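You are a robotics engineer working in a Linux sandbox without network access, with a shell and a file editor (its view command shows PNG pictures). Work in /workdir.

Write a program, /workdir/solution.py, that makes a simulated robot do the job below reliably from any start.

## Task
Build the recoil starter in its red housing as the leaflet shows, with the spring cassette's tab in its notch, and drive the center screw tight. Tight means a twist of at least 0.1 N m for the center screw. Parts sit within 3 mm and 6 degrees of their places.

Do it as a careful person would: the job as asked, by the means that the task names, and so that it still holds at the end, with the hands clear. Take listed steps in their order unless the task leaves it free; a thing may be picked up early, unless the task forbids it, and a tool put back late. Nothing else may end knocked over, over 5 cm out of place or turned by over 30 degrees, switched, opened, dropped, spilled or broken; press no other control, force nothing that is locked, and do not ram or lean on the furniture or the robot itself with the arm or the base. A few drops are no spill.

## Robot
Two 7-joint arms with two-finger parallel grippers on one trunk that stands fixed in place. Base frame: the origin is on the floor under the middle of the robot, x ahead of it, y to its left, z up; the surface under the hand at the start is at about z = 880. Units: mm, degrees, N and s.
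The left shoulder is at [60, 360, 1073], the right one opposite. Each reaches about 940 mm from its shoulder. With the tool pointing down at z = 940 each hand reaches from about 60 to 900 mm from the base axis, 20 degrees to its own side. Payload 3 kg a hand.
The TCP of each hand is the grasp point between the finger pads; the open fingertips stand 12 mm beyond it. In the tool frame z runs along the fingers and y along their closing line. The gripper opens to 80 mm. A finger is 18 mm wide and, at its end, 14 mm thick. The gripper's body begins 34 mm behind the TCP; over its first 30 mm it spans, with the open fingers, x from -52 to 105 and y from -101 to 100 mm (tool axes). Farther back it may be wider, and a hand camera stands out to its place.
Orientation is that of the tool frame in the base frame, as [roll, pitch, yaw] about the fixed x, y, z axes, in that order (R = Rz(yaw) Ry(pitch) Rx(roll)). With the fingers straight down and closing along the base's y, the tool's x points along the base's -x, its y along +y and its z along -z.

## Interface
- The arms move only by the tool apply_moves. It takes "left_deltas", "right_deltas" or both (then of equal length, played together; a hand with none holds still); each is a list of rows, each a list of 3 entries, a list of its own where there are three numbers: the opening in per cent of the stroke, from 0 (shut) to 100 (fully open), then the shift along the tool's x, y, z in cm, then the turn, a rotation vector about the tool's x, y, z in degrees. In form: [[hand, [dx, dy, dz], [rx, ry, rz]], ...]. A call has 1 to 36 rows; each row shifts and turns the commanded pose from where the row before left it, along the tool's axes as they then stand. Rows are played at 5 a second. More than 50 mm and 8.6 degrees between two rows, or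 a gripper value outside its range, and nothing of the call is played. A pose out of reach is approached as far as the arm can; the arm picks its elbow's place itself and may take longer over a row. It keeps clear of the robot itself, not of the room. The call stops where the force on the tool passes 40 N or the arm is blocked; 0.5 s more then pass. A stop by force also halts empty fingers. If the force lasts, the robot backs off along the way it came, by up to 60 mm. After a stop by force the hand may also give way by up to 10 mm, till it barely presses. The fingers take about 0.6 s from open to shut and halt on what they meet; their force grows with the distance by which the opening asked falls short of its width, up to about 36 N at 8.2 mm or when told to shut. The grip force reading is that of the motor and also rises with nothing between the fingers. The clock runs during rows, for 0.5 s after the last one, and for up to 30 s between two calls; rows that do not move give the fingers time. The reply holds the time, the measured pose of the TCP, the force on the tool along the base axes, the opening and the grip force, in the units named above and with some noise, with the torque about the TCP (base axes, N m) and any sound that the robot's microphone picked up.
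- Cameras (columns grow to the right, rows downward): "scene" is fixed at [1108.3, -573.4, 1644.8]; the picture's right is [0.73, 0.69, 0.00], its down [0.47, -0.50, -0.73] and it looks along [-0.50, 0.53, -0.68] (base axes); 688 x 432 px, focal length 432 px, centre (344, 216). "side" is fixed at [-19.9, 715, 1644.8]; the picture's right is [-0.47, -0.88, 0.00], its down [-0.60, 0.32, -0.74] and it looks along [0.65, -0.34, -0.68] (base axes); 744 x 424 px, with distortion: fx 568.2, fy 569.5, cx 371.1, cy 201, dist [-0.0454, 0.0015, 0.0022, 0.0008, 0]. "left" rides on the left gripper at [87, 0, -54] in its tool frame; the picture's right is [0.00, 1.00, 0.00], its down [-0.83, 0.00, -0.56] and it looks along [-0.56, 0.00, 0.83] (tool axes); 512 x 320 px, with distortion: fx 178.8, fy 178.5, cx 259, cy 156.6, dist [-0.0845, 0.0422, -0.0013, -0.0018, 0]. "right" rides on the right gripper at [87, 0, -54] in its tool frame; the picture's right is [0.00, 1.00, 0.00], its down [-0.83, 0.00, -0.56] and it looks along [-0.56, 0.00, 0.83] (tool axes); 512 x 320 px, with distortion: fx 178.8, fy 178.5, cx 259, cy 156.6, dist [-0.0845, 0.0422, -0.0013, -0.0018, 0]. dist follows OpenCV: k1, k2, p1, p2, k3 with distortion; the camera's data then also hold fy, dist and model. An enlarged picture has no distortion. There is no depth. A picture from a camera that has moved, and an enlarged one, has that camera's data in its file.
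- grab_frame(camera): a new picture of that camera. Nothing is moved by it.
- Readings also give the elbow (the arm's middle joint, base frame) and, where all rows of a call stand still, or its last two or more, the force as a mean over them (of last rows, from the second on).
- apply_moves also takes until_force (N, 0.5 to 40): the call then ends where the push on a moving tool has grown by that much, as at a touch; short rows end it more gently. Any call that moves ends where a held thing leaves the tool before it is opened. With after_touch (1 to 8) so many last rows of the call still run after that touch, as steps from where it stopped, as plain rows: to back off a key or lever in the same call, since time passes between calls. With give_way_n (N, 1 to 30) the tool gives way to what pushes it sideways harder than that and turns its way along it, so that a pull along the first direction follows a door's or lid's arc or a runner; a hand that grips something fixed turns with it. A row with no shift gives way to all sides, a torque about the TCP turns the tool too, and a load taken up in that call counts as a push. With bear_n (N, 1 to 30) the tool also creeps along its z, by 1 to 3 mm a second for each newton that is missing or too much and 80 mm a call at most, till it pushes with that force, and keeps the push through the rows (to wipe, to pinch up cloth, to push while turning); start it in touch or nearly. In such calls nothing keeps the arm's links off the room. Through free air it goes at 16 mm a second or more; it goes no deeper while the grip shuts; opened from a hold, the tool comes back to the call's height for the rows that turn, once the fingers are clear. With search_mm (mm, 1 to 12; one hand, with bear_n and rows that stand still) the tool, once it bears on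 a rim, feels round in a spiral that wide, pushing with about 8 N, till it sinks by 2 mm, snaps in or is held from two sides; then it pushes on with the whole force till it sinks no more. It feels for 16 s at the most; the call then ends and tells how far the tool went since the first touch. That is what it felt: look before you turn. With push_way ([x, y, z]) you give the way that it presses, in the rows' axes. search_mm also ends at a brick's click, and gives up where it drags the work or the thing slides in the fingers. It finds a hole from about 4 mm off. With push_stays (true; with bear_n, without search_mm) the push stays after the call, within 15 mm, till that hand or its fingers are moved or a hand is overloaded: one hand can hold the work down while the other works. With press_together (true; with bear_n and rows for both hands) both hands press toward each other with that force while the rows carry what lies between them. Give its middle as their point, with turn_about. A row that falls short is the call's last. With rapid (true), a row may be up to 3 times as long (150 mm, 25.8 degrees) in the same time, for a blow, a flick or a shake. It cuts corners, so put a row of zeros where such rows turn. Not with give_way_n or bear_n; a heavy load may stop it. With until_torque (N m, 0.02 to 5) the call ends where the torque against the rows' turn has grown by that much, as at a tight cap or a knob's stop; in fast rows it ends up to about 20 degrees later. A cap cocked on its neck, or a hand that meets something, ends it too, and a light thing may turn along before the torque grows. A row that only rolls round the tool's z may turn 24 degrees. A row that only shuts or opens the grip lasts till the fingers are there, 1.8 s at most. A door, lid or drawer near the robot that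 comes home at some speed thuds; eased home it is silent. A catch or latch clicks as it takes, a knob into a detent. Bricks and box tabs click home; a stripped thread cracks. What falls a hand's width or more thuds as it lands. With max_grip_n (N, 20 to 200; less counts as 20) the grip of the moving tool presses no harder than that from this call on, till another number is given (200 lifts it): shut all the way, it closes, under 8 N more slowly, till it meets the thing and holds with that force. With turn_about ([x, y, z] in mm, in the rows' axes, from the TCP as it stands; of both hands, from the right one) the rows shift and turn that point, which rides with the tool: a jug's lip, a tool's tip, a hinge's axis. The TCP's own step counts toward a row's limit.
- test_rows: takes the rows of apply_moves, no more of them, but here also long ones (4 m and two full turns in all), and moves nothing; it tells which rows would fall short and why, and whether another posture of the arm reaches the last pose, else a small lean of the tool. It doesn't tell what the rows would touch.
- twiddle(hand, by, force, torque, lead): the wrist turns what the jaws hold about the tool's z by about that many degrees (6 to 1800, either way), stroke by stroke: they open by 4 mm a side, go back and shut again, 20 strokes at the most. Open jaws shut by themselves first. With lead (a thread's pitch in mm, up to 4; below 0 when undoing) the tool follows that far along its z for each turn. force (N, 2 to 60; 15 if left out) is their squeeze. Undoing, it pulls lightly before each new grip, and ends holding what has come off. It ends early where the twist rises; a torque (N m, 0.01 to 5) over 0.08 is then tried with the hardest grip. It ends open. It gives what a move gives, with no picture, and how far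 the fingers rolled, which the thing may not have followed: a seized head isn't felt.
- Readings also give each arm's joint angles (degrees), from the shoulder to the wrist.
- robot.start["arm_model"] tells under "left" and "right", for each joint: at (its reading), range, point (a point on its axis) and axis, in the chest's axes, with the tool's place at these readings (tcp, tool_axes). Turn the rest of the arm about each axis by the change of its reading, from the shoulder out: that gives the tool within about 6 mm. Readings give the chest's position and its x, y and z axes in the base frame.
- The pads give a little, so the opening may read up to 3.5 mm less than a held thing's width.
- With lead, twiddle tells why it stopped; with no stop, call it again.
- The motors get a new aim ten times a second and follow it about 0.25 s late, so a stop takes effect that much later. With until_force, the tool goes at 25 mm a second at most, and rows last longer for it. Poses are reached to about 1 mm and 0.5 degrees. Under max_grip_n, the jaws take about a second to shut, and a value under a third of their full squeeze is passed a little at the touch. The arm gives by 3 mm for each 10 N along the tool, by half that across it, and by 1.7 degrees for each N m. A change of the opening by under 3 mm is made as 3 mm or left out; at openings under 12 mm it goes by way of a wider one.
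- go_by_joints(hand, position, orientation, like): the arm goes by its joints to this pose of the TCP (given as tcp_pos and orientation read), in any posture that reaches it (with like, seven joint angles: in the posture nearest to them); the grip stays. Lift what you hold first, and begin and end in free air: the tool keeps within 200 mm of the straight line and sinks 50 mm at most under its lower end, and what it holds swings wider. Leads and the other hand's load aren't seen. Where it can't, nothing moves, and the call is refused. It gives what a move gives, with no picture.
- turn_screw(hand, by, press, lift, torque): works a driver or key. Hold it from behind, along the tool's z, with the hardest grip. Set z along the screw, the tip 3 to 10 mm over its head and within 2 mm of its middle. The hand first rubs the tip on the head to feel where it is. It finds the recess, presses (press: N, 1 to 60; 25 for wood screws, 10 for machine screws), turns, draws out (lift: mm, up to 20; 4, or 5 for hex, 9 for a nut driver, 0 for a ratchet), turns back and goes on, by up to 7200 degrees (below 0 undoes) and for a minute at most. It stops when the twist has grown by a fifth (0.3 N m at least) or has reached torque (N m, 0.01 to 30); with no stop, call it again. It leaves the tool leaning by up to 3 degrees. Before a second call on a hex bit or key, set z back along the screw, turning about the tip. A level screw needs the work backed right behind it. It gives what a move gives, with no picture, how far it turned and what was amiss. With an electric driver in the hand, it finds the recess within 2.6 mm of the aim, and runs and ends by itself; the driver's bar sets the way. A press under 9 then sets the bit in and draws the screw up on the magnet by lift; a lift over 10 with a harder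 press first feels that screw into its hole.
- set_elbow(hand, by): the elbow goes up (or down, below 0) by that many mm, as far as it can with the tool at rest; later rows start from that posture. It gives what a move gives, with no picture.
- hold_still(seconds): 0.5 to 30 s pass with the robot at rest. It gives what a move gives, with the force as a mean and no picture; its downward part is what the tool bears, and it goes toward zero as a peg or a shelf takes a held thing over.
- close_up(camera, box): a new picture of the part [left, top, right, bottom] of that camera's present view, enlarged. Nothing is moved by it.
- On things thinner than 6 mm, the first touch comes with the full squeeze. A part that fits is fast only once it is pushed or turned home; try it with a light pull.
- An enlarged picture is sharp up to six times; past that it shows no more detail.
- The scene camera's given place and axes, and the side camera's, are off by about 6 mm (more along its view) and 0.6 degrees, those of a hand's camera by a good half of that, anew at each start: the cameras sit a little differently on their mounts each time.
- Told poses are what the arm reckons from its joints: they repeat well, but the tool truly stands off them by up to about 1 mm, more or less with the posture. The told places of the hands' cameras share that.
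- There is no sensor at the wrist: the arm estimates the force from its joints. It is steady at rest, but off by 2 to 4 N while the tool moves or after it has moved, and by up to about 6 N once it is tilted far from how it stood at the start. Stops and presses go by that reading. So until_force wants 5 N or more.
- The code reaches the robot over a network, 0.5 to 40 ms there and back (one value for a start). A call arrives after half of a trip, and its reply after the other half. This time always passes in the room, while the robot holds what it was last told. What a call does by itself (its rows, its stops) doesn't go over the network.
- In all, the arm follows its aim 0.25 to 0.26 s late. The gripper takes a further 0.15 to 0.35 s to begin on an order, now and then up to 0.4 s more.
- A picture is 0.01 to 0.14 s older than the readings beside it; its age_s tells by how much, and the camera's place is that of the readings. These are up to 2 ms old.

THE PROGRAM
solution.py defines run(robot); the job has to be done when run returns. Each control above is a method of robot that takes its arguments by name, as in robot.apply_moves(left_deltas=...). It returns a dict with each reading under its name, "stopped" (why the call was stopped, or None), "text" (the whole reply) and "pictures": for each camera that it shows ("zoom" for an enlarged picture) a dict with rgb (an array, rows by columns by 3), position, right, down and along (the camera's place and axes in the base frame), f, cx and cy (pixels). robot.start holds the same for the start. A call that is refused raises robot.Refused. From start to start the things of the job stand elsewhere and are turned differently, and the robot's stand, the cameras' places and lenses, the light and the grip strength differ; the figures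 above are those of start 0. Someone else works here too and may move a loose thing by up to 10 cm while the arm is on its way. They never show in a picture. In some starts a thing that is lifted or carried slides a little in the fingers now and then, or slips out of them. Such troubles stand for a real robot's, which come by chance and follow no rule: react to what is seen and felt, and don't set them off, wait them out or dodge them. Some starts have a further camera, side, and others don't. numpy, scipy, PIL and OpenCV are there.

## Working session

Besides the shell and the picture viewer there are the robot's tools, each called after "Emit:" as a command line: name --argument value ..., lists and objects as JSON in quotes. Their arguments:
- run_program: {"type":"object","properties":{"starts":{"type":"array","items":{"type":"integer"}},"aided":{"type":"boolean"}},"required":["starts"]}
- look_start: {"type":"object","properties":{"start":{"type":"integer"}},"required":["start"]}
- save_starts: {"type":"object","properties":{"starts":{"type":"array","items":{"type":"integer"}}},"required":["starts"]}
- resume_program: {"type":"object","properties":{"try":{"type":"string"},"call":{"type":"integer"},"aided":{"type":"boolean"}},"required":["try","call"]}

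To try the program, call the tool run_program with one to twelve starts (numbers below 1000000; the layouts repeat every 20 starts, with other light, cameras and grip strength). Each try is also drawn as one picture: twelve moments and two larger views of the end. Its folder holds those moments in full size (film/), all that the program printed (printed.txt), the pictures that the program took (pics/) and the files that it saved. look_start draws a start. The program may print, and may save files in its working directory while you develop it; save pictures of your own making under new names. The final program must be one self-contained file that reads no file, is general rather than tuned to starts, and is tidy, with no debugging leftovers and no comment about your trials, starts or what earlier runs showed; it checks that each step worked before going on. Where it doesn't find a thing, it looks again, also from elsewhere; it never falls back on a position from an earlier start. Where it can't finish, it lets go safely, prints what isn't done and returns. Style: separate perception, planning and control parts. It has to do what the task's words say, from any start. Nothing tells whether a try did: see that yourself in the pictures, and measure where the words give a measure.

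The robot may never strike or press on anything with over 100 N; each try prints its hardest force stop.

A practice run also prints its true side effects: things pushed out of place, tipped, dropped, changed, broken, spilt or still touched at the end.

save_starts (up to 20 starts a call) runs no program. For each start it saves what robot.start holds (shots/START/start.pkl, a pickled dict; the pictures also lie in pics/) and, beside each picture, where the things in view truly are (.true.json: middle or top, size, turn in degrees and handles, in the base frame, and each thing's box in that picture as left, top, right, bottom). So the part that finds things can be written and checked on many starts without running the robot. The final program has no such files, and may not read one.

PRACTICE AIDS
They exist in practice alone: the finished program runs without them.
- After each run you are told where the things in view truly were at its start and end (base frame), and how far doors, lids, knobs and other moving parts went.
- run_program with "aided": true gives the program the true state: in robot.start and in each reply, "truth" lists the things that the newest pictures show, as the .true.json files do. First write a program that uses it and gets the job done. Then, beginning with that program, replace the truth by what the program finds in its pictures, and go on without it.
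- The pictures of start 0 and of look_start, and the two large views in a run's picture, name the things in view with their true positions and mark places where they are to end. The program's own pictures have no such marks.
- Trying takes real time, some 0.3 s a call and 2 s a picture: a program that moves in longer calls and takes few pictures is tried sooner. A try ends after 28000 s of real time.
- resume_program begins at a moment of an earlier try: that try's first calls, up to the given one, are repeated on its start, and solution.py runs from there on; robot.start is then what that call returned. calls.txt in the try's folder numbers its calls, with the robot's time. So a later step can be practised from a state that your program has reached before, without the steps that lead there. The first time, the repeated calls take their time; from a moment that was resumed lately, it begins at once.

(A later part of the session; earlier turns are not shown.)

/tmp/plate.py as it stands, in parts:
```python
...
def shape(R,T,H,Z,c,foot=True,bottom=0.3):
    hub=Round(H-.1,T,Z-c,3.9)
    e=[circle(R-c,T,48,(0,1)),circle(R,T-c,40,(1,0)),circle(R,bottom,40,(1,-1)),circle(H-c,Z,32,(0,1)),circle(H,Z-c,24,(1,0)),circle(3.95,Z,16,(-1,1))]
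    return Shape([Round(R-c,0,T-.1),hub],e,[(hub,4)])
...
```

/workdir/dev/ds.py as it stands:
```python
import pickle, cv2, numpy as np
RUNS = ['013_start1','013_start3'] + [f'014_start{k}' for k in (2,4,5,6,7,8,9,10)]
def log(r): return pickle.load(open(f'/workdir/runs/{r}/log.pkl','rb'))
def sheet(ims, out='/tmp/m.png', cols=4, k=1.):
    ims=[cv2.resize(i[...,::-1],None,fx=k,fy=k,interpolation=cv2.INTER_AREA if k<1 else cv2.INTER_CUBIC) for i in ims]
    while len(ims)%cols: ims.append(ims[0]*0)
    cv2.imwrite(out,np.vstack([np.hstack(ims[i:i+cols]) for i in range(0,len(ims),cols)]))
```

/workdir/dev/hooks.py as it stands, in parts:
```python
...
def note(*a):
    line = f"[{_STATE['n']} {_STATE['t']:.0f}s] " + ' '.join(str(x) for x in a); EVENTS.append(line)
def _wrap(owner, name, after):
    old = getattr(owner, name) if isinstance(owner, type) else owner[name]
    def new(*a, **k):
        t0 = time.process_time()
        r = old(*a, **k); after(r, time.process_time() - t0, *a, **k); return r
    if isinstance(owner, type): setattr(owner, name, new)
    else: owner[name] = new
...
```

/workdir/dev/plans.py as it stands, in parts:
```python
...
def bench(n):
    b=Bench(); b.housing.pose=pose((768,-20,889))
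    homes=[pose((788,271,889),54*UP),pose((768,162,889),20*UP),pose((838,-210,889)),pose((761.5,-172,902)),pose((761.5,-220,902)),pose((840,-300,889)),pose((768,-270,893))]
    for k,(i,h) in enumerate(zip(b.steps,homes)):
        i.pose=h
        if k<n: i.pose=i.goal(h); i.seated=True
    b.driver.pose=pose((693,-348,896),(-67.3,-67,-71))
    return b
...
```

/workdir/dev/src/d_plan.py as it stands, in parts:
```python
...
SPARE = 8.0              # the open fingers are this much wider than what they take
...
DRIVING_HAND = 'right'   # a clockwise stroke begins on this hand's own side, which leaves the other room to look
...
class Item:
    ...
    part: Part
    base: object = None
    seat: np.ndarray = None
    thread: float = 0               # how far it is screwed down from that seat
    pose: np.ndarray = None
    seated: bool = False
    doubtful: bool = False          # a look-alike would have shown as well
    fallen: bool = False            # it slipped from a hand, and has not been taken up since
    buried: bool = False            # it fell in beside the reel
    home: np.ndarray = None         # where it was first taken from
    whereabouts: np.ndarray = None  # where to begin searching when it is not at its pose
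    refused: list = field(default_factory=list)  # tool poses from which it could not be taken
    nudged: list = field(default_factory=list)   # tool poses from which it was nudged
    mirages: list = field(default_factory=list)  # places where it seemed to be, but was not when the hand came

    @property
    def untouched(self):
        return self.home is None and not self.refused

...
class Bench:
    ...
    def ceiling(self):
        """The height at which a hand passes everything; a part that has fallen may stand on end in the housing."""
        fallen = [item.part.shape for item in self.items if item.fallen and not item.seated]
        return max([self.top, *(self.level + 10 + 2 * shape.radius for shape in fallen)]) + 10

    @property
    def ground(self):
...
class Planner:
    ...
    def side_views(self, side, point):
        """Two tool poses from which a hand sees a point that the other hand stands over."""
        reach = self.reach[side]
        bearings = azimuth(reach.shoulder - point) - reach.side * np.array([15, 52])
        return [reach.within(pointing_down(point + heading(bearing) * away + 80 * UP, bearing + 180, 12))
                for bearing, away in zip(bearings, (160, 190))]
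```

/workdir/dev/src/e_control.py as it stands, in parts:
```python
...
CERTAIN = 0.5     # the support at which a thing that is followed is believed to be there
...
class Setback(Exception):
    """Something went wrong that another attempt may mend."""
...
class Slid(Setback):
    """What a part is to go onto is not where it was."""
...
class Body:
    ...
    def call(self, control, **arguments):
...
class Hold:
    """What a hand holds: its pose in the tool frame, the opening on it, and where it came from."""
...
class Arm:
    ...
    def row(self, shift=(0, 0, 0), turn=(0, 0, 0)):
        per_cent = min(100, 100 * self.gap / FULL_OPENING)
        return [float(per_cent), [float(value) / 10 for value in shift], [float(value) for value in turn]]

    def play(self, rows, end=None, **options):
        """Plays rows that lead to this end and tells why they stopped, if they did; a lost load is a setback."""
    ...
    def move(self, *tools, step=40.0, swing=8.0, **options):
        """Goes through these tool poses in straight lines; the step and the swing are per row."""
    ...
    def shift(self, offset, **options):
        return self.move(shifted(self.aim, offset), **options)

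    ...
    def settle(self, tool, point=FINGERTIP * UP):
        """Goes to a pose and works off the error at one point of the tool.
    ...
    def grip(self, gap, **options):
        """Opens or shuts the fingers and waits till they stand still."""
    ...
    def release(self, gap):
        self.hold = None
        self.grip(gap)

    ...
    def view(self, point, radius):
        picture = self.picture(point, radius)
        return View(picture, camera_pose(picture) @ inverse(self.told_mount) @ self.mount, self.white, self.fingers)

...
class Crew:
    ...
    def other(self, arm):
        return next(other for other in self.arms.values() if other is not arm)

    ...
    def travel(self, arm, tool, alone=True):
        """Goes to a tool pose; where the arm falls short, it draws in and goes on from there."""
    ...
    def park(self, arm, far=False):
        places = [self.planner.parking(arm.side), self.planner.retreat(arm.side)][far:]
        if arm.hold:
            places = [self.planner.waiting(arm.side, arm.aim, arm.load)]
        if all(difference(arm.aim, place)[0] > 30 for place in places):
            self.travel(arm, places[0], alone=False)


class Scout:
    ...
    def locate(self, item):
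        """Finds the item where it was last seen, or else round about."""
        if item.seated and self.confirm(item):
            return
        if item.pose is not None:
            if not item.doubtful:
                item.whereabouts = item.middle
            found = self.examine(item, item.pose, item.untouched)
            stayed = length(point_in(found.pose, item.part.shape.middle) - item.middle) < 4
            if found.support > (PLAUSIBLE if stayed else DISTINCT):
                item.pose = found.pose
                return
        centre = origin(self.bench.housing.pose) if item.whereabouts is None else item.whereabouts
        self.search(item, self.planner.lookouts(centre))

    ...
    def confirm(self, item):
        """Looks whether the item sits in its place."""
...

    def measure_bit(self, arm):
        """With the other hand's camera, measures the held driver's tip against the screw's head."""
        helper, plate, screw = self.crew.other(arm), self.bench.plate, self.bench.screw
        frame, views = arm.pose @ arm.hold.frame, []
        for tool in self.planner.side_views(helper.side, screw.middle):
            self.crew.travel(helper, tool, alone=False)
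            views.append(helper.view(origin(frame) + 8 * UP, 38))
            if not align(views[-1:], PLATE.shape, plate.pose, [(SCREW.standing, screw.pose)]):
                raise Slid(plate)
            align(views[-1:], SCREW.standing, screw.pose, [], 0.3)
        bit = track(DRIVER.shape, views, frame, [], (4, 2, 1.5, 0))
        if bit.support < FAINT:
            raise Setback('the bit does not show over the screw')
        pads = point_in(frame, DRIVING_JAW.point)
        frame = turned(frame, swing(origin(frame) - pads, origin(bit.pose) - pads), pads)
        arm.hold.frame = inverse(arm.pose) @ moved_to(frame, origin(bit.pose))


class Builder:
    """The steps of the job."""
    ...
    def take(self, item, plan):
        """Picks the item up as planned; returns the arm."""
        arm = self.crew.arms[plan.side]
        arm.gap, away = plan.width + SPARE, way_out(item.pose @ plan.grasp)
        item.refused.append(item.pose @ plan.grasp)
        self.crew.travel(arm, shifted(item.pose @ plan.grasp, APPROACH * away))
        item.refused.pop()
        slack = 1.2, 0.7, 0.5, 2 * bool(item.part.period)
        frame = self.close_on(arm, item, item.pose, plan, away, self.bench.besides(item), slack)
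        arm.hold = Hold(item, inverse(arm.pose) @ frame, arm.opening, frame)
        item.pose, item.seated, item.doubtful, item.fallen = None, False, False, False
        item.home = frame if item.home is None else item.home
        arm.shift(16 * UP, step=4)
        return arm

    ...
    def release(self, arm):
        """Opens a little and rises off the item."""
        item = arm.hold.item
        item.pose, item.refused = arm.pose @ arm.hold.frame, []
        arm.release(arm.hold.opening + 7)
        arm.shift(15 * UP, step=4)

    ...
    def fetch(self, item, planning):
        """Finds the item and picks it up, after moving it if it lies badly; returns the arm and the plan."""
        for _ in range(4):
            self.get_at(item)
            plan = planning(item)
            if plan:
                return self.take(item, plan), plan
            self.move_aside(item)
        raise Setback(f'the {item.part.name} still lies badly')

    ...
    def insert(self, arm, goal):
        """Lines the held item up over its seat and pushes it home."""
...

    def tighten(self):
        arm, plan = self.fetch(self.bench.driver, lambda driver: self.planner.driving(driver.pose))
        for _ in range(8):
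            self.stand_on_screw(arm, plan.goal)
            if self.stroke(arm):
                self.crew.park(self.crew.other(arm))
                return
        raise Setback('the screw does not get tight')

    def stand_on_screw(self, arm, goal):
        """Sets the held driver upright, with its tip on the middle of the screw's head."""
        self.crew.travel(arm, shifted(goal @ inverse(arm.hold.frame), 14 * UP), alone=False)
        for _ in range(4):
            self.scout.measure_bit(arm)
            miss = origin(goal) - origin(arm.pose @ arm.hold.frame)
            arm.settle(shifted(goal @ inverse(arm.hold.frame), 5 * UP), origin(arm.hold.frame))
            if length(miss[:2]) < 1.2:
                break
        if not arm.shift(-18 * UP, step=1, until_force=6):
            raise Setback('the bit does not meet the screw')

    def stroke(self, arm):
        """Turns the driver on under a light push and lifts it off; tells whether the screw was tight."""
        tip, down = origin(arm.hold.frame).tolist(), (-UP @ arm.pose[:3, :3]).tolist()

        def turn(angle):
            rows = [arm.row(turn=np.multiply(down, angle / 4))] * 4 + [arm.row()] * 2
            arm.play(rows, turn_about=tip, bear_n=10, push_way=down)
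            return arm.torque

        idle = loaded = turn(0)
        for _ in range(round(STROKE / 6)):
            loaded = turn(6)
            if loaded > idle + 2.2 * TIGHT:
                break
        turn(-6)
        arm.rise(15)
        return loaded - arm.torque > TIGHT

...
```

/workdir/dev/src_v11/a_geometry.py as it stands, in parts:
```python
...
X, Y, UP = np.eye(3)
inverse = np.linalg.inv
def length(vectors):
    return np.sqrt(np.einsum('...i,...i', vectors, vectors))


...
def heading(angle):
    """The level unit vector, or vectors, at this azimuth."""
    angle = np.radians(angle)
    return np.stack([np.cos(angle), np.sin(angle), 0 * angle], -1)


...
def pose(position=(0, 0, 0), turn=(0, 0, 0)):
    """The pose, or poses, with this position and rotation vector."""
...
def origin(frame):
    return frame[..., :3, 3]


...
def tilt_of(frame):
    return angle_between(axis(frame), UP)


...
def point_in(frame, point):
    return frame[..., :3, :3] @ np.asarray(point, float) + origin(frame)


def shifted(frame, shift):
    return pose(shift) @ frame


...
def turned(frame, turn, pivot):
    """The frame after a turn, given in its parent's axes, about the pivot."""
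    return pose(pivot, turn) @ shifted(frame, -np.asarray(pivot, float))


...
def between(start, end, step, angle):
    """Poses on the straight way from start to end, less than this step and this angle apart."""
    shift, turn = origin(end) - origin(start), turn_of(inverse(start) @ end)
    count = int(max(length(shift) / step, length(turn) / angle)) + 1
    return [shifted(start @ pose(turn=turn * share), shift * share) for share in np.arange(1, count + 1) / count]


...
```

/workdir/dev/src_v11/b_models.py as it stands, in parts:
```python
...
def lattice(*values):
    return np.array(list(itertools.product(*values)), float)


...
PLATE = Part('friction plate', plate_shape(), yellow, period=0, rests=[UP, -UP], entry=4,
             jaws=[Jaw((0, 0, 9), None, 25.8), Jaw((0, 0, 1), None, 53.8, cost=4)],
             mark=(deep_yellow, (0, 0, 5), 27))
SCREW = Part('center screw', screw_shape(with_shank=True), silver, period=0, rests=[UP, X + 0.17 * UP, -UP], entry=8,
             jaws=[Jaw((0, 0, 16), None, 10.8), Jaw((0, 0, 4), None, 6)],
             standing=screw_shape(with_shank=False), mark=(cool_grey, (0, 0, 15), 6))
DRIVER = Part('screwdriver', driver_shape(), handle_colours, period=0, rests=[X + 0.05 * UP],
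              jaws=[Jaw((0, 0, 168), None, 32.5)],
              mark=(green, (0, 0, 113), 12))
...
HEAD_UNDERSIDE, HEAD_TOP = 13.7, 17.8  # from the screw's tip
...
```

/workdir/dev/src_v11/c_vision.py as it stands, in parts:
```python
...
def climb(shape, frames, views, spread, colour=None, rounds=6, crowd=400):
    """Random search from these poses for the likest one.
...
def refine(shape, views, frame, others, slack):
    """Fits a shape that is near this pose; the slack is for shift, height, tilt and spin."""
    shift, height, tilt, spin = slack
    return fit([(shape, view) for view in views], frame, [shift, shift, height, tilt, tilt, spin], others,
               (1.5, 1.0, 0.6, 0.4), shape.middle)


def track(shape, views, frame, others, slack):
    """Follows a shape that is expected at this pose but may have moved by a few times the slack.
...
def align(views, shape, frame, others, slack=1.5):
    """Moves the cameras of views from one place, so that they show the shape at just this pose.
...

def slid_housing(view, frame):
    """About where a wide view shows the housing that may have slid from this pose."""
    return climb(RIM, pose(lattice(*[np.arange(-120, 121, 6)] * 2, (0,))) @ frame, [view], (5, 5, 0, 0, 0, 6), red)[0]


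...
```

```bash
cd /workdir; grep -n -i -B1 -A14 "driver" dev/src/b_models.py | sed -n 1,150p; cat dev/drops.py; cat dev/mkdrop.sh; cat dev/build.sh; cat dev/hooks.py
```

```text
139-
140:def driver_shape():
141-    """The origin is at the tip; z runs up the shaft."""
142-    flanks = [(Round(2.9, 4, 14.7), 10), (Round(2.7, 14.7, 100), 16), (Round(12.5, 106, 124), 8),
143-              (Round(15.3, 138, 146), 2), (Round(16.1, 156, 194), 14)]
144-    solids = [Round(2.4, 0.8, 100), Round(11.8, 101, 205), Round(15.3, 140, 200)]
145-    edges = [circle(1, 0.6, 6, (1, -1)), circle(2.6, 14.75, 8, (1, 0)),
146-             circle(12.1, 125.6, 20, (1, 0)), circle(15.9, 191.3, 24, (1, 0))]
147-    return Shape(solids, edges, flanks)
148-
149-
150-BOARD_THICKNESS = 9.0
151:# In the housing's frame: the board that it is pegged to, the rack and the screwdriver's rails on that, and the table.
152-BOARD = Shape([box((-112, 112), (-345, 345), (-BOARD_THICKNESS, 0))])
153-RACKS = Shape([box((-18.5, 18.5), (-270.5, -129.5), (0, 13)),
154-               box((-94, -91), (-204, -133), (0, 4.5)), box((-57, -54), (-204, -133), (0, 4.5))])
155-TABLE = Shape([box((-700, 700), (-1200, 1200), (-60, -BOARD_THICKNESS))])
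156-# A hand also keeps from under the housing's ears, and from beyond the board's ends, where tall things may stand.
157-KEEP_OUT = Shape([*(Round(10, 0, 34, centre=centre) for centre in EARS.values()),
158-                  *(box((-200, 200), span, (20, 400)) for span in ((405, 600), (-600, -405)))])
159-# What is pushed about on the reel must not get over the gap round it.
160-REEL_GAP = Shape([Round(72, 5, 60, 56)])
161-
162-
163-# Colours are judged against the fingers' white, by the logarithms of red over
164-# green, of green over blue and of green itself.
165-
--
293-             standing=screw_shape(with_shank=False), mark=(cool_grey, (0, 0, 15), 6))
294:DRIVER = Part('screwdriver', driver_shape(), handle_colours, period=0, rests=[X + 0.05 * UP],
295-              jaws=[Jaw((0, 0, 168), None, 32.5)],
296-              mark=(green, (0, 0, 113), 12))
297-
298-DRIVING_JAW = Jaw((0, 0, 168), None, 32.5, lean=50)
299-
300-FLANGE_TOP = 28.3  # of the seated reel, over the board
301-PLATE_TOP = 10.9
302-HEAD_UNDERSIDE, HEAD_TOP = 13.7, 17.8  # from the screw's tip
303-PITCH = 1.0

DROP = {DROPS}
LAST = {LAST}
_HOME = {}
_RNG = []
def _drop(b, arm, goal):
    item, rng = arm.hold.item, _RNG[0]
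    DROP[item.part.name] -= 1
    src = _HOME.setdefault(id(item), arm.hold.source)
    share = rng.uniform(0.2, 1.0)
    if item.part in (PAWL, SCREW) and 0.55 < share < 0.85: share -= 0.35
    shape = item.part.shape
    end = goal @ inverse(arm.hold.frame)
    route = b.crew.reach(arm).route(arm.aim, end, b.bench.top + 10, placed(arm.hold.frame, shape.hull))
    tool = route[int(share * (len(route) - 2))]
    want = point_in(src, shape.middle) * (1 - share) + point_in(goal, shape.middle) * share + rng.normal(size=3) * 6
    tool = shifted(tool, (want - point_in(tool @ arm.hold.frame, shape.middle)) * [1, 1, 0])
    tool = shifted(tool, (b.bench.top + 12 - lowest(shape, tool @ arm.hold.frame)) * UP)
    tool = shifted(tool, max(0, b.bench.top + 12 - placed(tool, PALM_POINTS)[:, 2].min()) * UP)
    b.crew.travel(arm, b.crew.reach(arm).within(tool))
    arm.release(arm.opening + 6)
    arm.shift(30 * UP)
    arm.gap = 0
    item.pose, item.fallen, item.whereabouts = None, True, origin(arm.pose)
    r = b.crew.body.call('close_up', camera='scene', box=[0, 0, 688, 432])
    note('DROPPED', item.part.name, [(t['centre'], t['yaw'], t['tilt']) for t in _STATE['truth'] if item.part.name.split()[-1] in t['name']])
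    raise Setback('(dropped on purpose)')
def _patch(name):
    old = getattr(Builder, name)
    def new(b, arm, goal):
        if DROP.get(arm.hold.item.part.name): _drop(b, arm, goal)
        return old(b, arm, goal)
    setattr(Builder, name, new)
_patch('insert'); _patch('stand_on_screw')
def _run(robot):
    b = Builder(robot)
    _RNG.append(np.random.default_rng(int(robot.start['pictures']['scene']['rgb'].sum()) % 100000))
    try:
        for name, step in b.steps():
            b.persist(step)
            note('DONE', name)
            if LAST in name: break
        print('built')
    except Unfinished as e:
        print('STOPPED', e)
    finally:
        b.withdraw()
#!/bin/bash
# usage: mkdrop.sh "{'rope reel':3}" reel
cd /workdir; sed "s/{DROPS}/$1/; s/{LAST}/'$2'/" dev/drops.py > /tmp/x.py; dev/build.sh dev/hooks.py /tmp/x.py
#!/bin/bash
# usage: build.sh [hook files...]
cd /workdir; cat dev/src/[a-z]_*.py "$@" > solution.py; python -c "import ast;ast.parse(open('solution.py').read())" && wc -l solution.py


# ---- dev hooks ----
import pickle, time, traceback
np.set_printoptions(suppress=True, linewidth=190, precision=1)
LOG = []; EVENTS = []; _STATE = {'t': 0, 'n': 0}
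def _v(T): return None if T is None else np.r_[origin(T), turn_of(T)].round(1).tolist()
def note(*a):
    line = f"[{_STATE['n']} {_STATE['t']:.0f}s] " + ' '.join(str(x) for x in a); EVENTS.append(line)
def _wrap(owner, name, after):
    old = getattr(owner, name) if isinstance(owner, type) else owner[name]
    def new(*a, **k):
        t0 = time.process_time()
        r = old(*a, **k); after(r, time.process_time() - t0, *a, **k); return r
    if isinstance(owner, type): setattr(owner, name, new)
    else: owner[name] = new
def _call(r, dt, body, control, **k):
    _STATE['t'] = r.get('time_s', _STATE['t']); _STATE['n'] += 1
    extra = [l[:130] for l in r['text'].split('\n') if not l.startswith(('stops so far', 'left_', 'right_', 'chest', 'time_s', 'left joints', 'right joints'))]
    if extra and control != 'close_up': note('   !', control, extra)
    if control == 'close_up': _STATE['truth'] = [t for t in r.get('truth', []) if 'size' in t]
_wrap(Body, 'call', _call)
def _view(v, dt, arm, point, radius):
    import sys
    f = sys._getframe(2); tags = []
    while f and len(tags) < 8:
        if f.f_code.co_name not in ('new', '<listcomp>', 'views'): tags.append(f.f_code.co_name)
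        f = f.f_back
    v.index = len(LOG)
    LOG.append(dict(jpg=cv2.imencode('.png', v.rgb.astype(np.uint8))[1], f=v.focal, centre=v.centre, camera=v.camera, white=v.white, tool=v.blinds[0][1] @ inverse(FINGER_AXES), opening=arm.opening,
                    side=arm.side, tags=tags, truth=_STATE.get('truth'), n=_STATE['n'], point=point, held=arm.hold and (arm.hold.item.part.name, arm.hold.frame)))
_wrap(Arm, 'view', _view)
_NAMES = {id(s): p.name + k for p in (HOUSING, CASSETTE, REEL, COLLAR, PAWL, PLATE, SCREW, DRIVER) for s, k in ((p.shape, ''), (p.standing, '*')) if s}
_NAMES[id(RIM)] = 'rim'
FITS = []
def _fitnote(kind):
    def after(r, dt, what, *a, **k):
        import sys
        if kind == 'identify': a = a[1:]
        views, frame, others, *a = a
        if kind != 'identify' and sys._getframe(2).f_code.co_name in ('track', 'identify', 'respun', 'likeliest'): return
        name = what.name if isinstance(what, Part) else _NAMES[id(what)]
        FITS.append(dict(kind=kind, name=name, views=[v.index for v in views], frame=frame, others=[(_NAMES.get(id(s)), f) for s, f in others], args=() if kind == 'identify' else a, pose=r.pose, support=r.support, caller=sys._getframe(2).f_code.co_name))
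        note(f'  #{len(FITS) - 1}', kind, name, sys._getframe(2).f_code.co_name, f'sup {r.support:.2f}', _v(r.pose), 'd', np.r_[origin(r.pose) - origin(frame), turn_of(r.pose @ inverse(frame))], f'{dt:.1f}s')
    return after
for _k in ('identify', 'track', 'refine'): _wrap(globals(), _k, _fitnote(_k))
_wrap(globals(), 'guess', lambda r, dt, part, tidy, view, *a: note('  guess', part.name, getattr(view, 'index', 'scene'), [(origin(f).round().tolist(), round(float(tilt_of(f))), round(float(s), 2)) for f, s in r[:3]], f'{dt:.1f}s'))
_wrap(globals(), 'calibrate', lambda r, dt, *a: note('calibrate', f'sup {r[2]:.2f}', r[1], _v(inverse(a[2]) @ r[0]), f'{dt:.1f}s'))
_wrap(Arm, 'settle', lambda r, dt, arm, tool, point=FINGERTIP * UP: note('    settled', point_in(arm.pose, point) - point_in(tool, point), turn_of(arm.pose @ inverse(tool))))
_wrap(Arm, 'grip', lambda r, dt, arm, gap, **k: gap == 0 and note("    grip", arm.opening, arm.reading("finger_force")))
_wrap(Arm, 'play', lambda r, dt, arm, rows, *a, **k: 'bear_n' in k and note('    torque', arm.torque, 'yaw', azimuth(axis(arm.pose)).round(), 'tip', origin(arm.pose @ arm.hold.frame)))
_wrap(Builder, 'stroke', lambda r, dt, b, arm: note('STROKE', r, arm.torque, origin(arm.pose @ arm.hold.frame)))
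_wrap(Builder, 'insert', lambda r, dt, b, arm, goal: note('INSERTED', arm.hold.item.part.name, origin(arm.pose @ arm.hold.frame) - origin(arm.hold.item.goal(arm.pose @ arm.hold.frame)), arm.reading('force')))
_wrap(Item, 'sits', lambda r, dt, item, **k: item.base and note('SITS', item.part.name, r, _v(inverse(item.goal(item.pose)) @ item.pose)))
_print = print
def print(*a): note('PRINT', *a); _print(f"[{_STATE['n']} {_STATE['t']:.0f}s]", *a)
_run = run
def run(robot):
    try: _run(robot)
    except Exception: note(traceback.format_exc()); _print(traceback.format_exc()[-900:])
    finally:
        pickle.dump(dict(views=LOG, fits=FITS), open('log.pkl', 'wb')); open('events.txt', 'w').write('\n'.join(EVENTS) + '\n')
def _tr(pl, item, r):
    if r is None: return None
    s = (r.side, r.width, _v(r.grasp), 'cost', round(float(r.cost), 1), 'goal', _v(r.goal), 'twist', pl.reach[r.side].twist(r.goal @ r.grasp).round())
    return s + (('ONWARD', _tr(pl, item, r.onward)) if r.onward else ())
for _k in ('delivery', 'homing', 'nudge', 'removal'): _wrap(Planner, _k, lambda r, dt, pl, item, *a, _k=_k: note(_k.upper(), item.part.name, _tr(pl, item, r), f'{dt:.1f}s'))
_wrap(Builder, 'pass_on', lambda r, dt, *a: note('PASSED', r.side, r.opening))
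_wrap(Builder, 'take', lambda r, dt, b, item, plan: note('TAKEN', item.part.name, r.side, np.round(r.reading('joint angles')), 'tilt', tilt_of(r.hold.source).round()))
_print0 = print
def print(*a):
    if 'on purpose' in str(a): note('PRINT', *a)
    else: _print0(*a)
_wrap(Builder, 'fetch', lambda r, dt, b, item, planning: item.part is DRIVER and note('FETCHED', _tr(b.planner, item, r[1])))
```

```bash
cd /workdir; grep -n "FETCHED" runs/063_start84/events.txt | head; awk '/FETCHED/{p=1} p' runs/063_start84/events.txt | cut -c1-220 | head -70; cat runs/063_start84/printed.txt | cut -c1-200 | tail -12; cat dev/lib.py | head -60; cat dev/edit.py
```

```text
222:[483 764s] FETCHED ('right', 32.5, [5.0, -0.0, 168.3, -163.1, 0.0, 76.1], 'cost', 13.5, 'goal', [767.7, -19.3, 952.8, -0.0, -0.0, -91.3], 'twist', np.float64(-69.0))
[483 764s] FETCHED ('right', 32.5, [5.0, -0.0, 168.3, -163.1, 0.0, 76.1], 'cost', 13.5, 'goal', [767.7, -19.3, 952.8, -0.0, -0.0, -91.3], 'twist', np.float64(-69.0))
[487 773s]   #111 track friction plate align sup 0.81 [767.3, -21.8, 938.1, -0.0, -0.3, -0.0] d [-0.6 -2.7  0.2 -0.1 -0.  -0. ] 0.1s
[487 773s]   #112 track center screw* align sup 0.90 [767.8, -19.1, 934.9, 1.2, 0.3, 0.3] d [ 0.2  0.2 -0.1  1.3 -0.  -0. ] 0.0s
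[489 775s]   #113 track friction plate align sup 0.76 [767.2, -23.4, 937.4, -0.6, -0.1, -0.0] d [-0.7 -4.3 -0.5 -0.7  0.2 -0. ] 0.1s
[489 775s]   #114 track center screw* align sup 0.90 [767.5, -19.4, 935.1, -0.0, 0.3, 0.3] d [-0.1 -0.   0.1  0.  -0.  -0. ] 0.0s
[489 775s]   #115 track screwdriver measure_bit sup 0.48 [781.4, -10.0, 959.4, 2.2, -2.0, -91.0] d [13.6  9.4 -7.8  0.  -2.9 -0. ] 0.1s
[495 780s]     settled [-0.2  0.1  0.2] [-0.2 -0.2  0.1]
[497 782s]   #116 track friction plate align sup 0.82 [768.5, -23.4, 937.2, -0.8, -0.6, -0.0] d [ 0.6 -4.3 -0.7 -0.8 -0.3 -0. ] 0.1s
[497 782s]   #117 track center screw* align sup 0.86 [767.6, -19.3, 935.0, -0.0, 0.4, 0.3] d [ 0.  0.  0.  0.  0. -0.] 0.0s
[499 784s]   #118 track friction plate align sup 0.79 [766.6, -20.5, 938.2, 0.1, -0.2, 0.0] d [-1.3 -1.3  0.3  0.   0.1  0. ] 0.1s
[499 784s]   #119 track center screw* align sup 0.93 [768.0, -19.7, 934.9, -0.1, -1.0, 0.3] d [ 0.4 -0.3 -0.1 -0.  -1.3  0. ] 0.0s
[499 784s]   #120 track screwdriver measure_bit sup 0.79 [764.6, 2.0, 966.0, 2.3, 6.9, -91.1] d [-2.8 21.2  7.9  6.1  3.   0. ] 0.1s
[500 786s]     settled [-0.1 -0.1  0.1] [-0.  -0.   0.1]
[502 787s]   #121 track friction plate align sup 0.83 [767.6, -22.2, 937.5, 0.1, -0.6, -0.0] d [-0.3 -3.1 -0.4  0.1 -0.3 -0. ] 0.1s
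[502 787s]   #122 track center screw* align sup 0.83 [767.6, -19.3, 935.1, -0.0, 0.4, 0.3] d [ 0.  0.  0.  0.  0. -0.] 0.0s
[504 789s]   #123 track friction plate align sup 0.77 [767.0, -21.6, 938.1, 0.0, 0.0, 0.0] d [-0.9 -2.4  0.3 -0.   0.3  0. ] 0.1s
[504 789s]   #124 track center screw* align sup 0.89 [767.5, -19.3, 935.0, -0.0, 0.3, 0.3] d [-0.1 -0.  -0.  -0.  -0.  -0. ] 0.0s
[504 789s]   #125 track screwdriver measure_bit sup 0.82 [767.1, -18.8, 958.5, -3.4, -3.5, -91.2] d [-0.5  0.7  0.5 -4.4 -0.1  0. ] 0.2s
[510 795s]     settled [-0.   0.  -0.3] [0.1 0.2 0.1]
[511 797s]    ! apply_moves ["stopped in row 9 (right hand): the force on the tool changed by as much as was asked; the commanded pose now lies on the row's lin"]
[512 799s]     torque -0.04 yaw 92.0 tip [767.8 -18.3 951.7]
[513 800s]     torque -0.02 yaw 85.0 tip [768.6 -18.3 951.9]
[514 802s]     torque -0.09 yaw 80.0 tip [768.6 -18.1 951.6]
[515 804s]     torque -0.04 yaw 73.0 tip [768.9 -18.3 951.5]
[516 806s]     torque 0.01 yaw 68.0 tip [769.2 -18.3 951. ]
[517 807s]     torque 0.08 yaw 61.0 tip [769.4 -18.4 951. ]
[518 809s]     torque 0.15 yaw 56.0 tip [769.4 -18.2 950.8]
[519 810s]    ! apply_moves ['stopped in row 3 (right hand): the held thing left the tool; the commanded pose is now the measured one']
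[520 812s] PRINT Trying again: the screwdriver slipped out of the fingers.
[530 824s]   #126 track rim follow_board sup 0.92 [767.7, -19.3, 890.5, -0.1, -0.1, -0.1] d [-0.3  0.   0.6 -0.   0.1 -0.7] 0.2s
[532 826s]   guess screwdriver 157 [([840.0, -102.0, 1029.0], 130, 0.6), ([830.0, -85.0, 1039.0], 130, 0.58), ([947.0, -47.0, 922.0], 47, 0.42)] 1.2s
[534 828s]   guess screwdriver 158 [] 0.0s
[536 831s]   guess screwdriver 159 [] 0.0s
[541 839s]   guess screwdriver 160 [] 0.0s
[546 846s]   guess screwdriver 161 [] 0.0s
[551 851s]   guess screwdriver 162 [] 0.0s
[556 858s]   guess screwdriver 163 [] 0.0s
[558 860s]   guess screwdriver 164 [] 0.0s
[563 866s]   guess screwdriver 165 [] 0.0s
[568 874s]   guess screwdriver 166 [] 0.0s
[573 881s]   guess screwdriver 167 [([1072.0, 242.0, 881.0], 52, 0.51)] 0.5s
[578 889s]   guess screwdriver 168 [] 0.0s
[583 894s]   guess screwdriver 169 [] 0.0s
[588 900s]   guess screwdriver 170 [] 0.0s
[593 905s]   guess screwdriver 171 [] 0.0s
[593 905s] PRINT Trying again: the screwdriver is nowhere to be seen.
[602 915s]   #127 track rim follow_board sup 0.94 [767.9, -19.5, 889.9, -0.0, -0.2, -0.0] d [ 0.   0.1  0.  -0.   0.  -0.4] 0.2s
[604 916s]   guess screwdriver 175 [([985.0, -130.0, 911.0], 51, 0.68), ([810.0, -63.0, 1048.0], 132, 0.32), ([841.0, -87.0, 1025.0], 131, 0.27)] 1.2s
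[606 920s]   guess screwdriver 176 [] 0.0s
[608 922s]   guess screwdriver 177 [] 0.0s
[613 930s]   guess screwdriver 178 [] 0.0s
[618 936s]   guess screwdriver 179 [] 0.0s
[623 942s]   guess screwdriver 180 [] 0.0s
[628 949s]   guess screwdriver 181 [] 0.0s
[630 951s]   guess screwdriver 182 [] 0.0s
[635 956s]   guess screwdriver 183 [] 0.0s
[640 963s]   guess screwdriver 184 [] 0.0s
[645 971s]   guess screwdriver 185 [([1059.0, 239.0, 887.0], 52, 0.35)] 0.5s
[650 978s]   guess screwdriver 186 [] 0.0s
[655 984s]   guess screwdriver 187 [] 0.0s
[660 989s]   guess screwdriver 188 [] 0.0s
[665 995s]   guess screwdriver 189 [] 0.0s
[665 995s] PRINT Trying again: the screwdriver is nowhere to be seen.
[674 1005s]   #128 track rim follow_board sup 0.92 [767.3, -19.5, 890.2, -0.1, -0.1, -0.1] d [-0.7 -0.   0.3 -0.   0.1 -0.4] 0.2s
[676 1006s]   guess screwdriver 193 [([859.0, -107.0, 1015.0], 130, 0.34), ([944.0, -127.0, 931.0], 61, 0.27)] 0.9s
[678 1009s]   guess screwdriver 194 [] 0.0s
[680 1011s]   guess screwdriver 195 [] 0.0s
[685 1019s]   guess screwdriver 196 [] 0.0s
[690 1026s]   guess screwdriver 197 [] 0.0s
[695 1033s]   guess screwdriver 198 [] 0.0s
[256 355s] Trying again: the friction plate slipped out of the fingers.
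[305 418s] Trying again: the friction plate slipped out of the fingers.
[520 812s] Trying again: the screwdriver slipped out of the fingers.
[593 905s] Trying again: the screwdriver is nowhere to be seen.
[665 995s] Trying again: the screwdriver is nowhere to be seen.
[737 1087s] Trying again: the screwdriver is nowhere to be seen.
[809 1177s] Trying again: the screwdriver is nowhere to be seen.
[881 1272s] Stopped: too much went wrong, and now the screwdriver is nowhere to be seen. Not done: drive the screw tight, put the screwdriver back.
import sys, os, pickle, glob
os.chdir('/workdir'); sys.path.insert(0,'/workdir/dev')
for _f in sorted(glob.glob('dev/src/[a-z]_*.py')): exec(compile(open(_f).read(),_f,'exec'))
from ds import RUNS, log, sheet
np.set_printoptions(suppress=True, linewidth=190, precision=2)
_a=np.degrees(np.arcsin(.5628)); _r=np.radians(_a)
MOUNT=np.eye(4); MOUNT[:3,3]=[86.6,0,-53.6]; MOUNT[:3,:3]=np.array([[0,1,0],[-np.cos(_r),0,-np.sin(_r)],[-np.sin(_r),0,np.cos(_r)]]).T
def draw(view, items, others=(), k=1., gain=1.):
    im=cv2.resize(np.clip(view.rgb*gain,0,255).astype(np.uint8),None,fx=k,fy=k,interpolation=cv2.INTER_CUBIC)
    for shape,frame in items:
        p,_=visible_contours(shape,frame,view,others)
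        for u in view.pixels(placed(frame,p)): cv2.circle(im,tuple(int(a) for a in np.clip((u*k-.5)*16,-1e5,1e5)),14,(0,255,0),-1,cv2.LINE_AA,4)
    return im
def vec(T): return np.r_[origin(T),turn_of(T)]
def calib(L,h):
    E=[e for e in L if e['tag']=='finger' and e['hand']==h]
    S=[(finger_shape(e['last'][h+'_opening']),View(e['pic'],MOUNT)) for e in E]
    g=np.arange(-10,10.1,1); F=pose(np.array(list(itertools.product(g,g,g))))@FINGER_AXES
    sc=sum(likeness(s,F,v,1,None,2) for s,v in S)/3; T=F[sc.argmax()]
    f=fit(S,T,[5,5,5,.35,.35,.35],pivot=point_in(inverse(T),origin(MOUNT)),reaches=(1,.6,.4,.3,.3))
    mount=FINGER_AXES@inverse(f.pose)@MOUNT
    s,v=S[2]; p=np.array([[sg*(9+11.8),z,8.74] for sg in(-1,1) for z in range(-3,8)])
    white=np.median(v.lookup(cv2.GaussianBlur(v.rgb,(0,0),2),v.pixels(placed(f.pose,p))),0)+8
    return mount,white
def tool_of(e): return camera_pose(e['pic'])@inverse(MOUNT)
def mkview(e,cal):
    h=e['hand']; T=tool_of(e); v=View(e['pic'],T@cal[h][0],cal[h][1],[(finger_shape(e['last'][h+'_opening']),T@FINGER_AXES)]); v.tool=T; v.e=e; return v
def rect(v,c,z,half,n=600,gain=1):
    g=np.linspace(-half,half,n); Yy,Xx=np.meshgrid(g,g)
    uv=v.pixels(np.stack([c[0]-Xx,c[1]-Yy,0*Xx+z],-1)).astype(np.float32)-.5
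    return np.clip(cv2.remap(v.rgb,uv,None,cv2.INTER_CUBIC)*gain,0,255).astype(np.uint8)
SHAPES={p.name+k:s for p in (HOUSING,CASSETTE,REEL,COLLAR,PAWL,PLATE,SCREW,DRIVER) for s,k in ((p.shape,''),(p.standing,'*')) if s}
SHAPES['rim']=RIM
PARTS={p.name:p for p in (HOUSING,CASSETTE,REEL,COLLAR,PAWL,PLATE,SCREW,DRIVER)}
class Run:
    def __init__(s,name):
        s.name=name; d=pickle.load(open(f'runs/{name}/log.pkl','rb')); s.views,s.fits=d['views'],d['fits']
    def view(s,i):
        e=s.views[i]; v=View(dict(rgb=cv2.imdecode(e['jpg'],1),f=e['f'],cx=e['centre'][0],cy=e['centre'][1]),e['camera'],e['white'],[(finger_shape(e['opening']),e['tool']@FINGER_AXES)]); v.e=e; v.index=i; return v
    def args(s,k):
        f=s.fits[k]; return (PARTS if f['kind']=='identify' else SHAPES)[f['name']],[s.view(i) for i in f['views']],f['frame'],[(SHAPES[n],T) for n,T in f['others'] if n]
    def show(s,k,T=None,gain=1.3):
        f=s.fits[k]; what,V,_,O=s.args(k); T=f['pose'] if T is None else T
        return [draw(v,[(what.at_rest(T) if isinstance(what,Part) else what,T)],O,gain=gain) for v in V]
def truth(e,name): return [(t['centre'],t['yaw'],t['tilt']) for t in e['truth'] or [] if name in t['name']]
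import glob
def sub(letter, old, new, count=1):
    p=glob.glob(f'/workdir/dev/src/{letter}_*.py')[0]; s=open(p).read()
    assert s.count(old)>=1, ('missing', old[:70])
    assert count==0 or s.count(old)==count, ('ambiguous', s.count(old), old[:70])
    open(p,'w').write(s.replace(old,new))
def between(letter, start, end, new):
    p=glob.glob(f'/workdir/dev/src/{letter}_*.py')[0]; s=open(p).read()
    assert s.count(start)==1, ('start', s.count(start), start)
    i=s.index(start); j=s.index(end,i+len(start)) if end else len(s)
    open(p,'w').write(s[:i]+new+s[j:])
```

```bash
cd /workdir; cp -r dev/src dev/src_v12; cat > /tmp/ed.py <<'EOF'
import sys; sys.path.insert(0,'/workdir/dev'); from edit import *
sub('d', """    buried: bool = False            # it fell in beside the reel
""", """    buried: bool = False            # it fell in beside the reel
    perched: bool = False           # it slipped out over the screw, and may still stand in its head
""")
sub('d', '''        """The height at which a hand passes everything; a part that has fallen may stand on end in the housing."""
        fallen = [item.part.shape for item in self.items if item.fallen and not item.seated]
        return max([self.top, *(self.level + 10 + 2 * shape.radius for shape in fallen)]) + 10
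''', '''        """The height at which a hand passes everything; a part that has fallen may stand on end in the housing."""
        tops = [(self.top if item.perched else self.level + 10) + 2 * item.part.shape.radius
                for item in self.items if item.fallen and not item.seated]
        return max([self.top, *tops]) + 10
''')
sub('c', '''def slid_housing(view, frame):''', '''def leaning(part, views, foot):
    """The best fit of a part that stands on this point and leans any way."""
    frames = pose(foot) @ pose(turn=lattice(*[np.arange(-44, 45, 2)] * 2, (0,)))
    start, _ = climb(part.shape, frames, views, (2, 2, 1, 2, 2, 0), part.colour)
    return refine(part.shape, views, start, [], (3, 1, 2, 0))


def slid_housing(view, frame):''')
sub('e', """        if item.seated and self.confirm(item):
            return
        if item.pose is not None:
            if not item.doubtful:""", """        if item.seated and self.confirm(item) or item.perched and self.find_on_screw(item):
            return
        if item.pose is not None:
            if not item.doubtful:""")
between('e', "    def measure_bit(self, arm):", "        bit = track(DRIVER.shape", '''    def side_views(self, arm, point, radius):
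        """Views from the side of a point over the screw, each set right by the plate and the screw."""
        plate, screw, views = self.bench.plate, self.bench.screw, []
        for tool in self.planner.side_views(arm.side, screw.middle):
            self.crew.travel(arm, tool, alone=False)
            views.append(arm.view(point, radius))
            if not align(views[-1:], PLATE.shape, plate.pose, [(SCREW.standing, screw.pose)]):
                raise Slid(plate)
            align(views[-1:], SCREW.standing, screw.pose, [], 0.3)
        return views

    def find_on_screw(self, item):
        """Looks whether the item stands in the screw's head."""
        driving, foot = self.crew.arms[DRIVING_HAND], point_in(self.bench.screw.pose, (HEAD_TOP - 2) * UP)
        self.crew.park(driving)
        found = leaning(item.part, self.side_views(self.crew.other(driving), foot + 70 * UP, 120), foot)
        item.perched = found.support > CERTAIN
        item.pose = found.pose if item.perched else None
        return item.perched

    def measure_bit(self, arm):
        """With the other hand's camera, measures the held driver's tip against the screw's head."""
        frame = arm.pose @ arm.hold.frame
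        views = self.side_views(self.crew.other(arm), origin(frame) + 8 * UP, 38)
''')
sub('e', """        arm.hold = Hold(item, inverse(arm.pose) @ frame, arm.opening, frame)
        item.pose, item.seated, item.doubtful, item.fallen = None, False, False, False
""", """        arm.hold = Hold(item, inverse(arm.pose) @ frame, arm.opening, plan.goal if item.perched else frame)
        item.pose = None
        item.seated = item.doubtful = item.fallen = item.perched = False
""")
sub('e', """            plan = planning(item)
            if plan:""", """            plan = not item.perched and planning(item)
            if plan:""")
between('e', "    def tighten(self):", "    def stroke(self, arm):", '''    def tighten(self):
        driver = self.bench.driver
        arm, plan = self.fetch(driver, lambda item: self.planner.driving(item.pose))
        try:
            for _ in range(8):
                self.stand_on_screw(arm, plan)
                if self.stroke(arm):
                    self.crew.park(self.crew.other(arm))
                    return
        finally:
            driver.perched = driver.fallen
        raise Setback('the screw does not get tight')

    def stand_on_screw(self, arm, plan):
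        """Sets the held driver upright, with its tip on the middle of the screw's head."""
        self.crew.travel(arm, shifted(plan.goal @ inverse(arm.hold.frame), 14 * UP), alone=False)
        for _ in range(4):
            self.scout.measure_bit(arm)
            miss = origin(plan.goal) - origin(arm.pose @ arm.hold.frame)
            arm.settle(shifted(plan.goal @ inverse(arm.hold.frame), 5 * UP), origin(arm.hold.frame))
            if length(miss[:2]) < 1.2:
                break
        if length(origin(plan.grasp @ arm.hold.frame)) > 16:
            raise Setback('the screwdriver has slid too far in the fingers')
        if not arm.shift(-18 * UP, step=1, until_force=6):
            raise Setback('the bit does not meet the screw')

''')
EOF
python /tmp/ed.py && dev/build.sh dev/hooks.py; sed -n 1,60p dev/src/a_geometry.py | grep -n -A14 "^def pose"; grep -n -B2 -A12 "^class Jaw" dev/src/b_models.py; head -c 600 dev/resume.py; echo; cat dev/slides.py; ls runs | cut -d_ -f1 | uniq | tail -12
```

```text
2554 solution.py
51:def pose(position=(0, 0, 0), turn=(0, 0, 0)):
52-    """The pose, or poses, with this position and rotation vector."""
53-    position, turn = np.broadcast_arrays(np.asarray(position, float), np.asarray(turn, float))
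54-    result = np.tile(np.eye(4), position.shape[:-1] + (1, 1))
55-    result[..., :3, :3] = Rotation.from_rotvec(np.radians(turn)).as_matrix()
56-    result[..., :3, 3] = position
57-    return result
58-
59-
60-def spun(angle):
232-
233-@dataclass(eq=False)
234:class Jaw:
235-    """A way to pinch a part."""
236-    point: tuple        # between the pads
237-    direction: tuple    # of closing; None is any across the part's axis
238-    width: float
239-    lean: float = 180   # how far the tool may lean from that axis
240-    cost: float = 0     # if it holds less well than another
241-
242-
243-@dataclass(eq=False)
244-class Part:
245-    """A kind of thing, and what the program knows about it."""
246-    name: str

def _shim(robot):
    robot.start.setdefault('arm_model', {'left': {'at': [18.69, -1.62, 4.9, 103.55, 0.19, 78.13, 23.4], 'range': [[-164.0, 164.0], [-99.0, 99.0], [-164.0, 164.0], [6.0, 174.0], [-164.0, 164.0], [-33.0, 179.0], [-209.0, 119.0]], 'point': [[60.0, 360.0, 0.0], [60.0, 360.0, 0.0], [51.5, 362.9, 315.9], [127.1, 329.9, 318.2], [487.1, 172.7, 319.5], [487.1, 172.7, 319.5], [567.6, 137.5, 212.4]], 'axis': [[0.0, 0.0, -1.0], [0.3204, 0.9473, 0.0], [0.0268, -0.0091, -0.9996], [0.4001, 0.9165, 0.0024], [-0.8969, 0.391, 0.2068], [0.3995, 0.9167, -0.0008], [0.0013, 0.0003, 1.0]], 'slides

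SLIDES = {'rope reel': (0, 95, 0), 'friction collar': (-50, -60, 5), 'center screw': (-30, 80, 0), 'run': (0, -40, 0), 'stand': (-60, 20, -8), 'back': (0, -70, 0)}
def _slide(b, key):
    if key in SLIDES:
        x, y, a = SLIDES.pop(key)
        h = b.bench.housing.pose
        change = shifted(turned(h, a * UP, origin(h)), (x, y, 0)) @ inverse(h)
        b.bench.move_board(change)
        for arm in b.crew.arms.values():
            if arm.hold: arm.hold.source = change @ arm.hold.source
        note('DROPPED slide', key)
        return change
    return np.eye(4)
_i0, _r0, _s0, _p0 = Builder.insert, Builder.run_in, Builder.stand_on_screw, Builder.put_driver_back
Builder.insert = lambda b, arm, goal: _i0(b, arm, _slide(b, arm.hold.item.part.name) @ goal)
Builder.run_in = lambda b: (_slide(b, 'run'), _r0(b))
Builder.stand_on_screw = lambda b, arm, goal: _s0(b, arm, _slide(b, 'stand') @ goal)
Builder.put_driver_back = lambda b: (_slide(b, 'back'), _p0(b))
052
053
054
055
056
057
058
059
060
061
062
063
```

```bash
cd /workdir; cat > /tmp/ed.py <<'EOF'
import sys; sys.path.insert(0,'/workdir/dev'); from edit import *
sub('e', """        self.crew.park(driving)
        found = leaning(item.part, self.side_views(self.crew.other(driving), foot + 70 * UP, 120), foot)
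        item.perched = found.support > CERTAIN
        item.pose = found.pose if item.perched else None
        return item.perched
""", """        self.crew.park(driving)
        item.pose = None
        with suppress(Slid):
            found = leaning(item.part, self.side_views(self.crew.other(driving), foot + 70 * UP, 120), foot)
            item.pose = found.pose if found.support > CERTAIN else None
        item.perched = item.pose is not None
        return item.perched
""")
EOF
python /tmp/ed.py
cat > dev/perch.py <<'EOF'

PERCH = [3]
_RNG = []
_stroke0 = Builder.stroke
def _stroke(b, arm):
    if not PERCH[0]: return _stroke0(b, arm)
    PERCH[0] -= 1
    item, rng = arm.hold.item, _RNG[0]
    tip, down = origin(arm.hold.frame).tolist(), (-UP @ arm.pose[:3, :3]).tolist()
    angle = rng.uniform(15, 60)
    arm.play([arm.row(turn=np.multiply(down, angle / 16))] * 16 + [arm.row()] * 2, turn_about=tip, bear_n=10, push_way=down)
    arm.play([arm.row(turn=np.multiply(down, -1))] * 4 + [arm.row()] * 2, turn_about=tip, bear_n=3, push_way=down)
    arm.move(turned(arm.aim, heading(rng.uniform(0, 360)) * rng.uniform(0, 6), origin(arm.pose @ arm.hold.frame)), step=3, swing=1)
    arm.release(arm.opening + 6)
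    arm.move(arm.aim @ pose(-32 * UP), step=8)
    arm.grip(SPARE)
    item.pose, item.fallen, item.whereabouts = None, True, origin(arm.pose)
    r = b.crew.body.call('close_up', camera='scene', box=[0, 0, 688, 432])
    note('DROPPED', item.part.name, [(t['centre'], t['yaw'], t['tilt']) for t in _STATE['truth'] if item.part.name.split()[-1] in t['name']])
    raise Setback('(dropped on purpose)')
Builder.stroke = _stroke
_wrap(globals(), 'leaning', lambda r, dt, *a: note('LEANING', f'{r.support:.2f}', point_in(r.pose, DRIVER.shape.middle), tilt_of(r.pose).round(), truth_of('driver')))
def truth_of(name): return [(t['centre'], t['yaw'], t['tilt']) for t in _STATE.get('truth') or [] if name in t['name']]
_run1 = _run
def _run(robot):
    _RNG.append(np.random.default_rng(int(robot.start['pictures']['scene']['rgb'].sum()) % 100000))
    _run1(robot)
EOF
dev/build.sh dev/hooks.py dev/perch.py
```

```text
2583 solution.py
```

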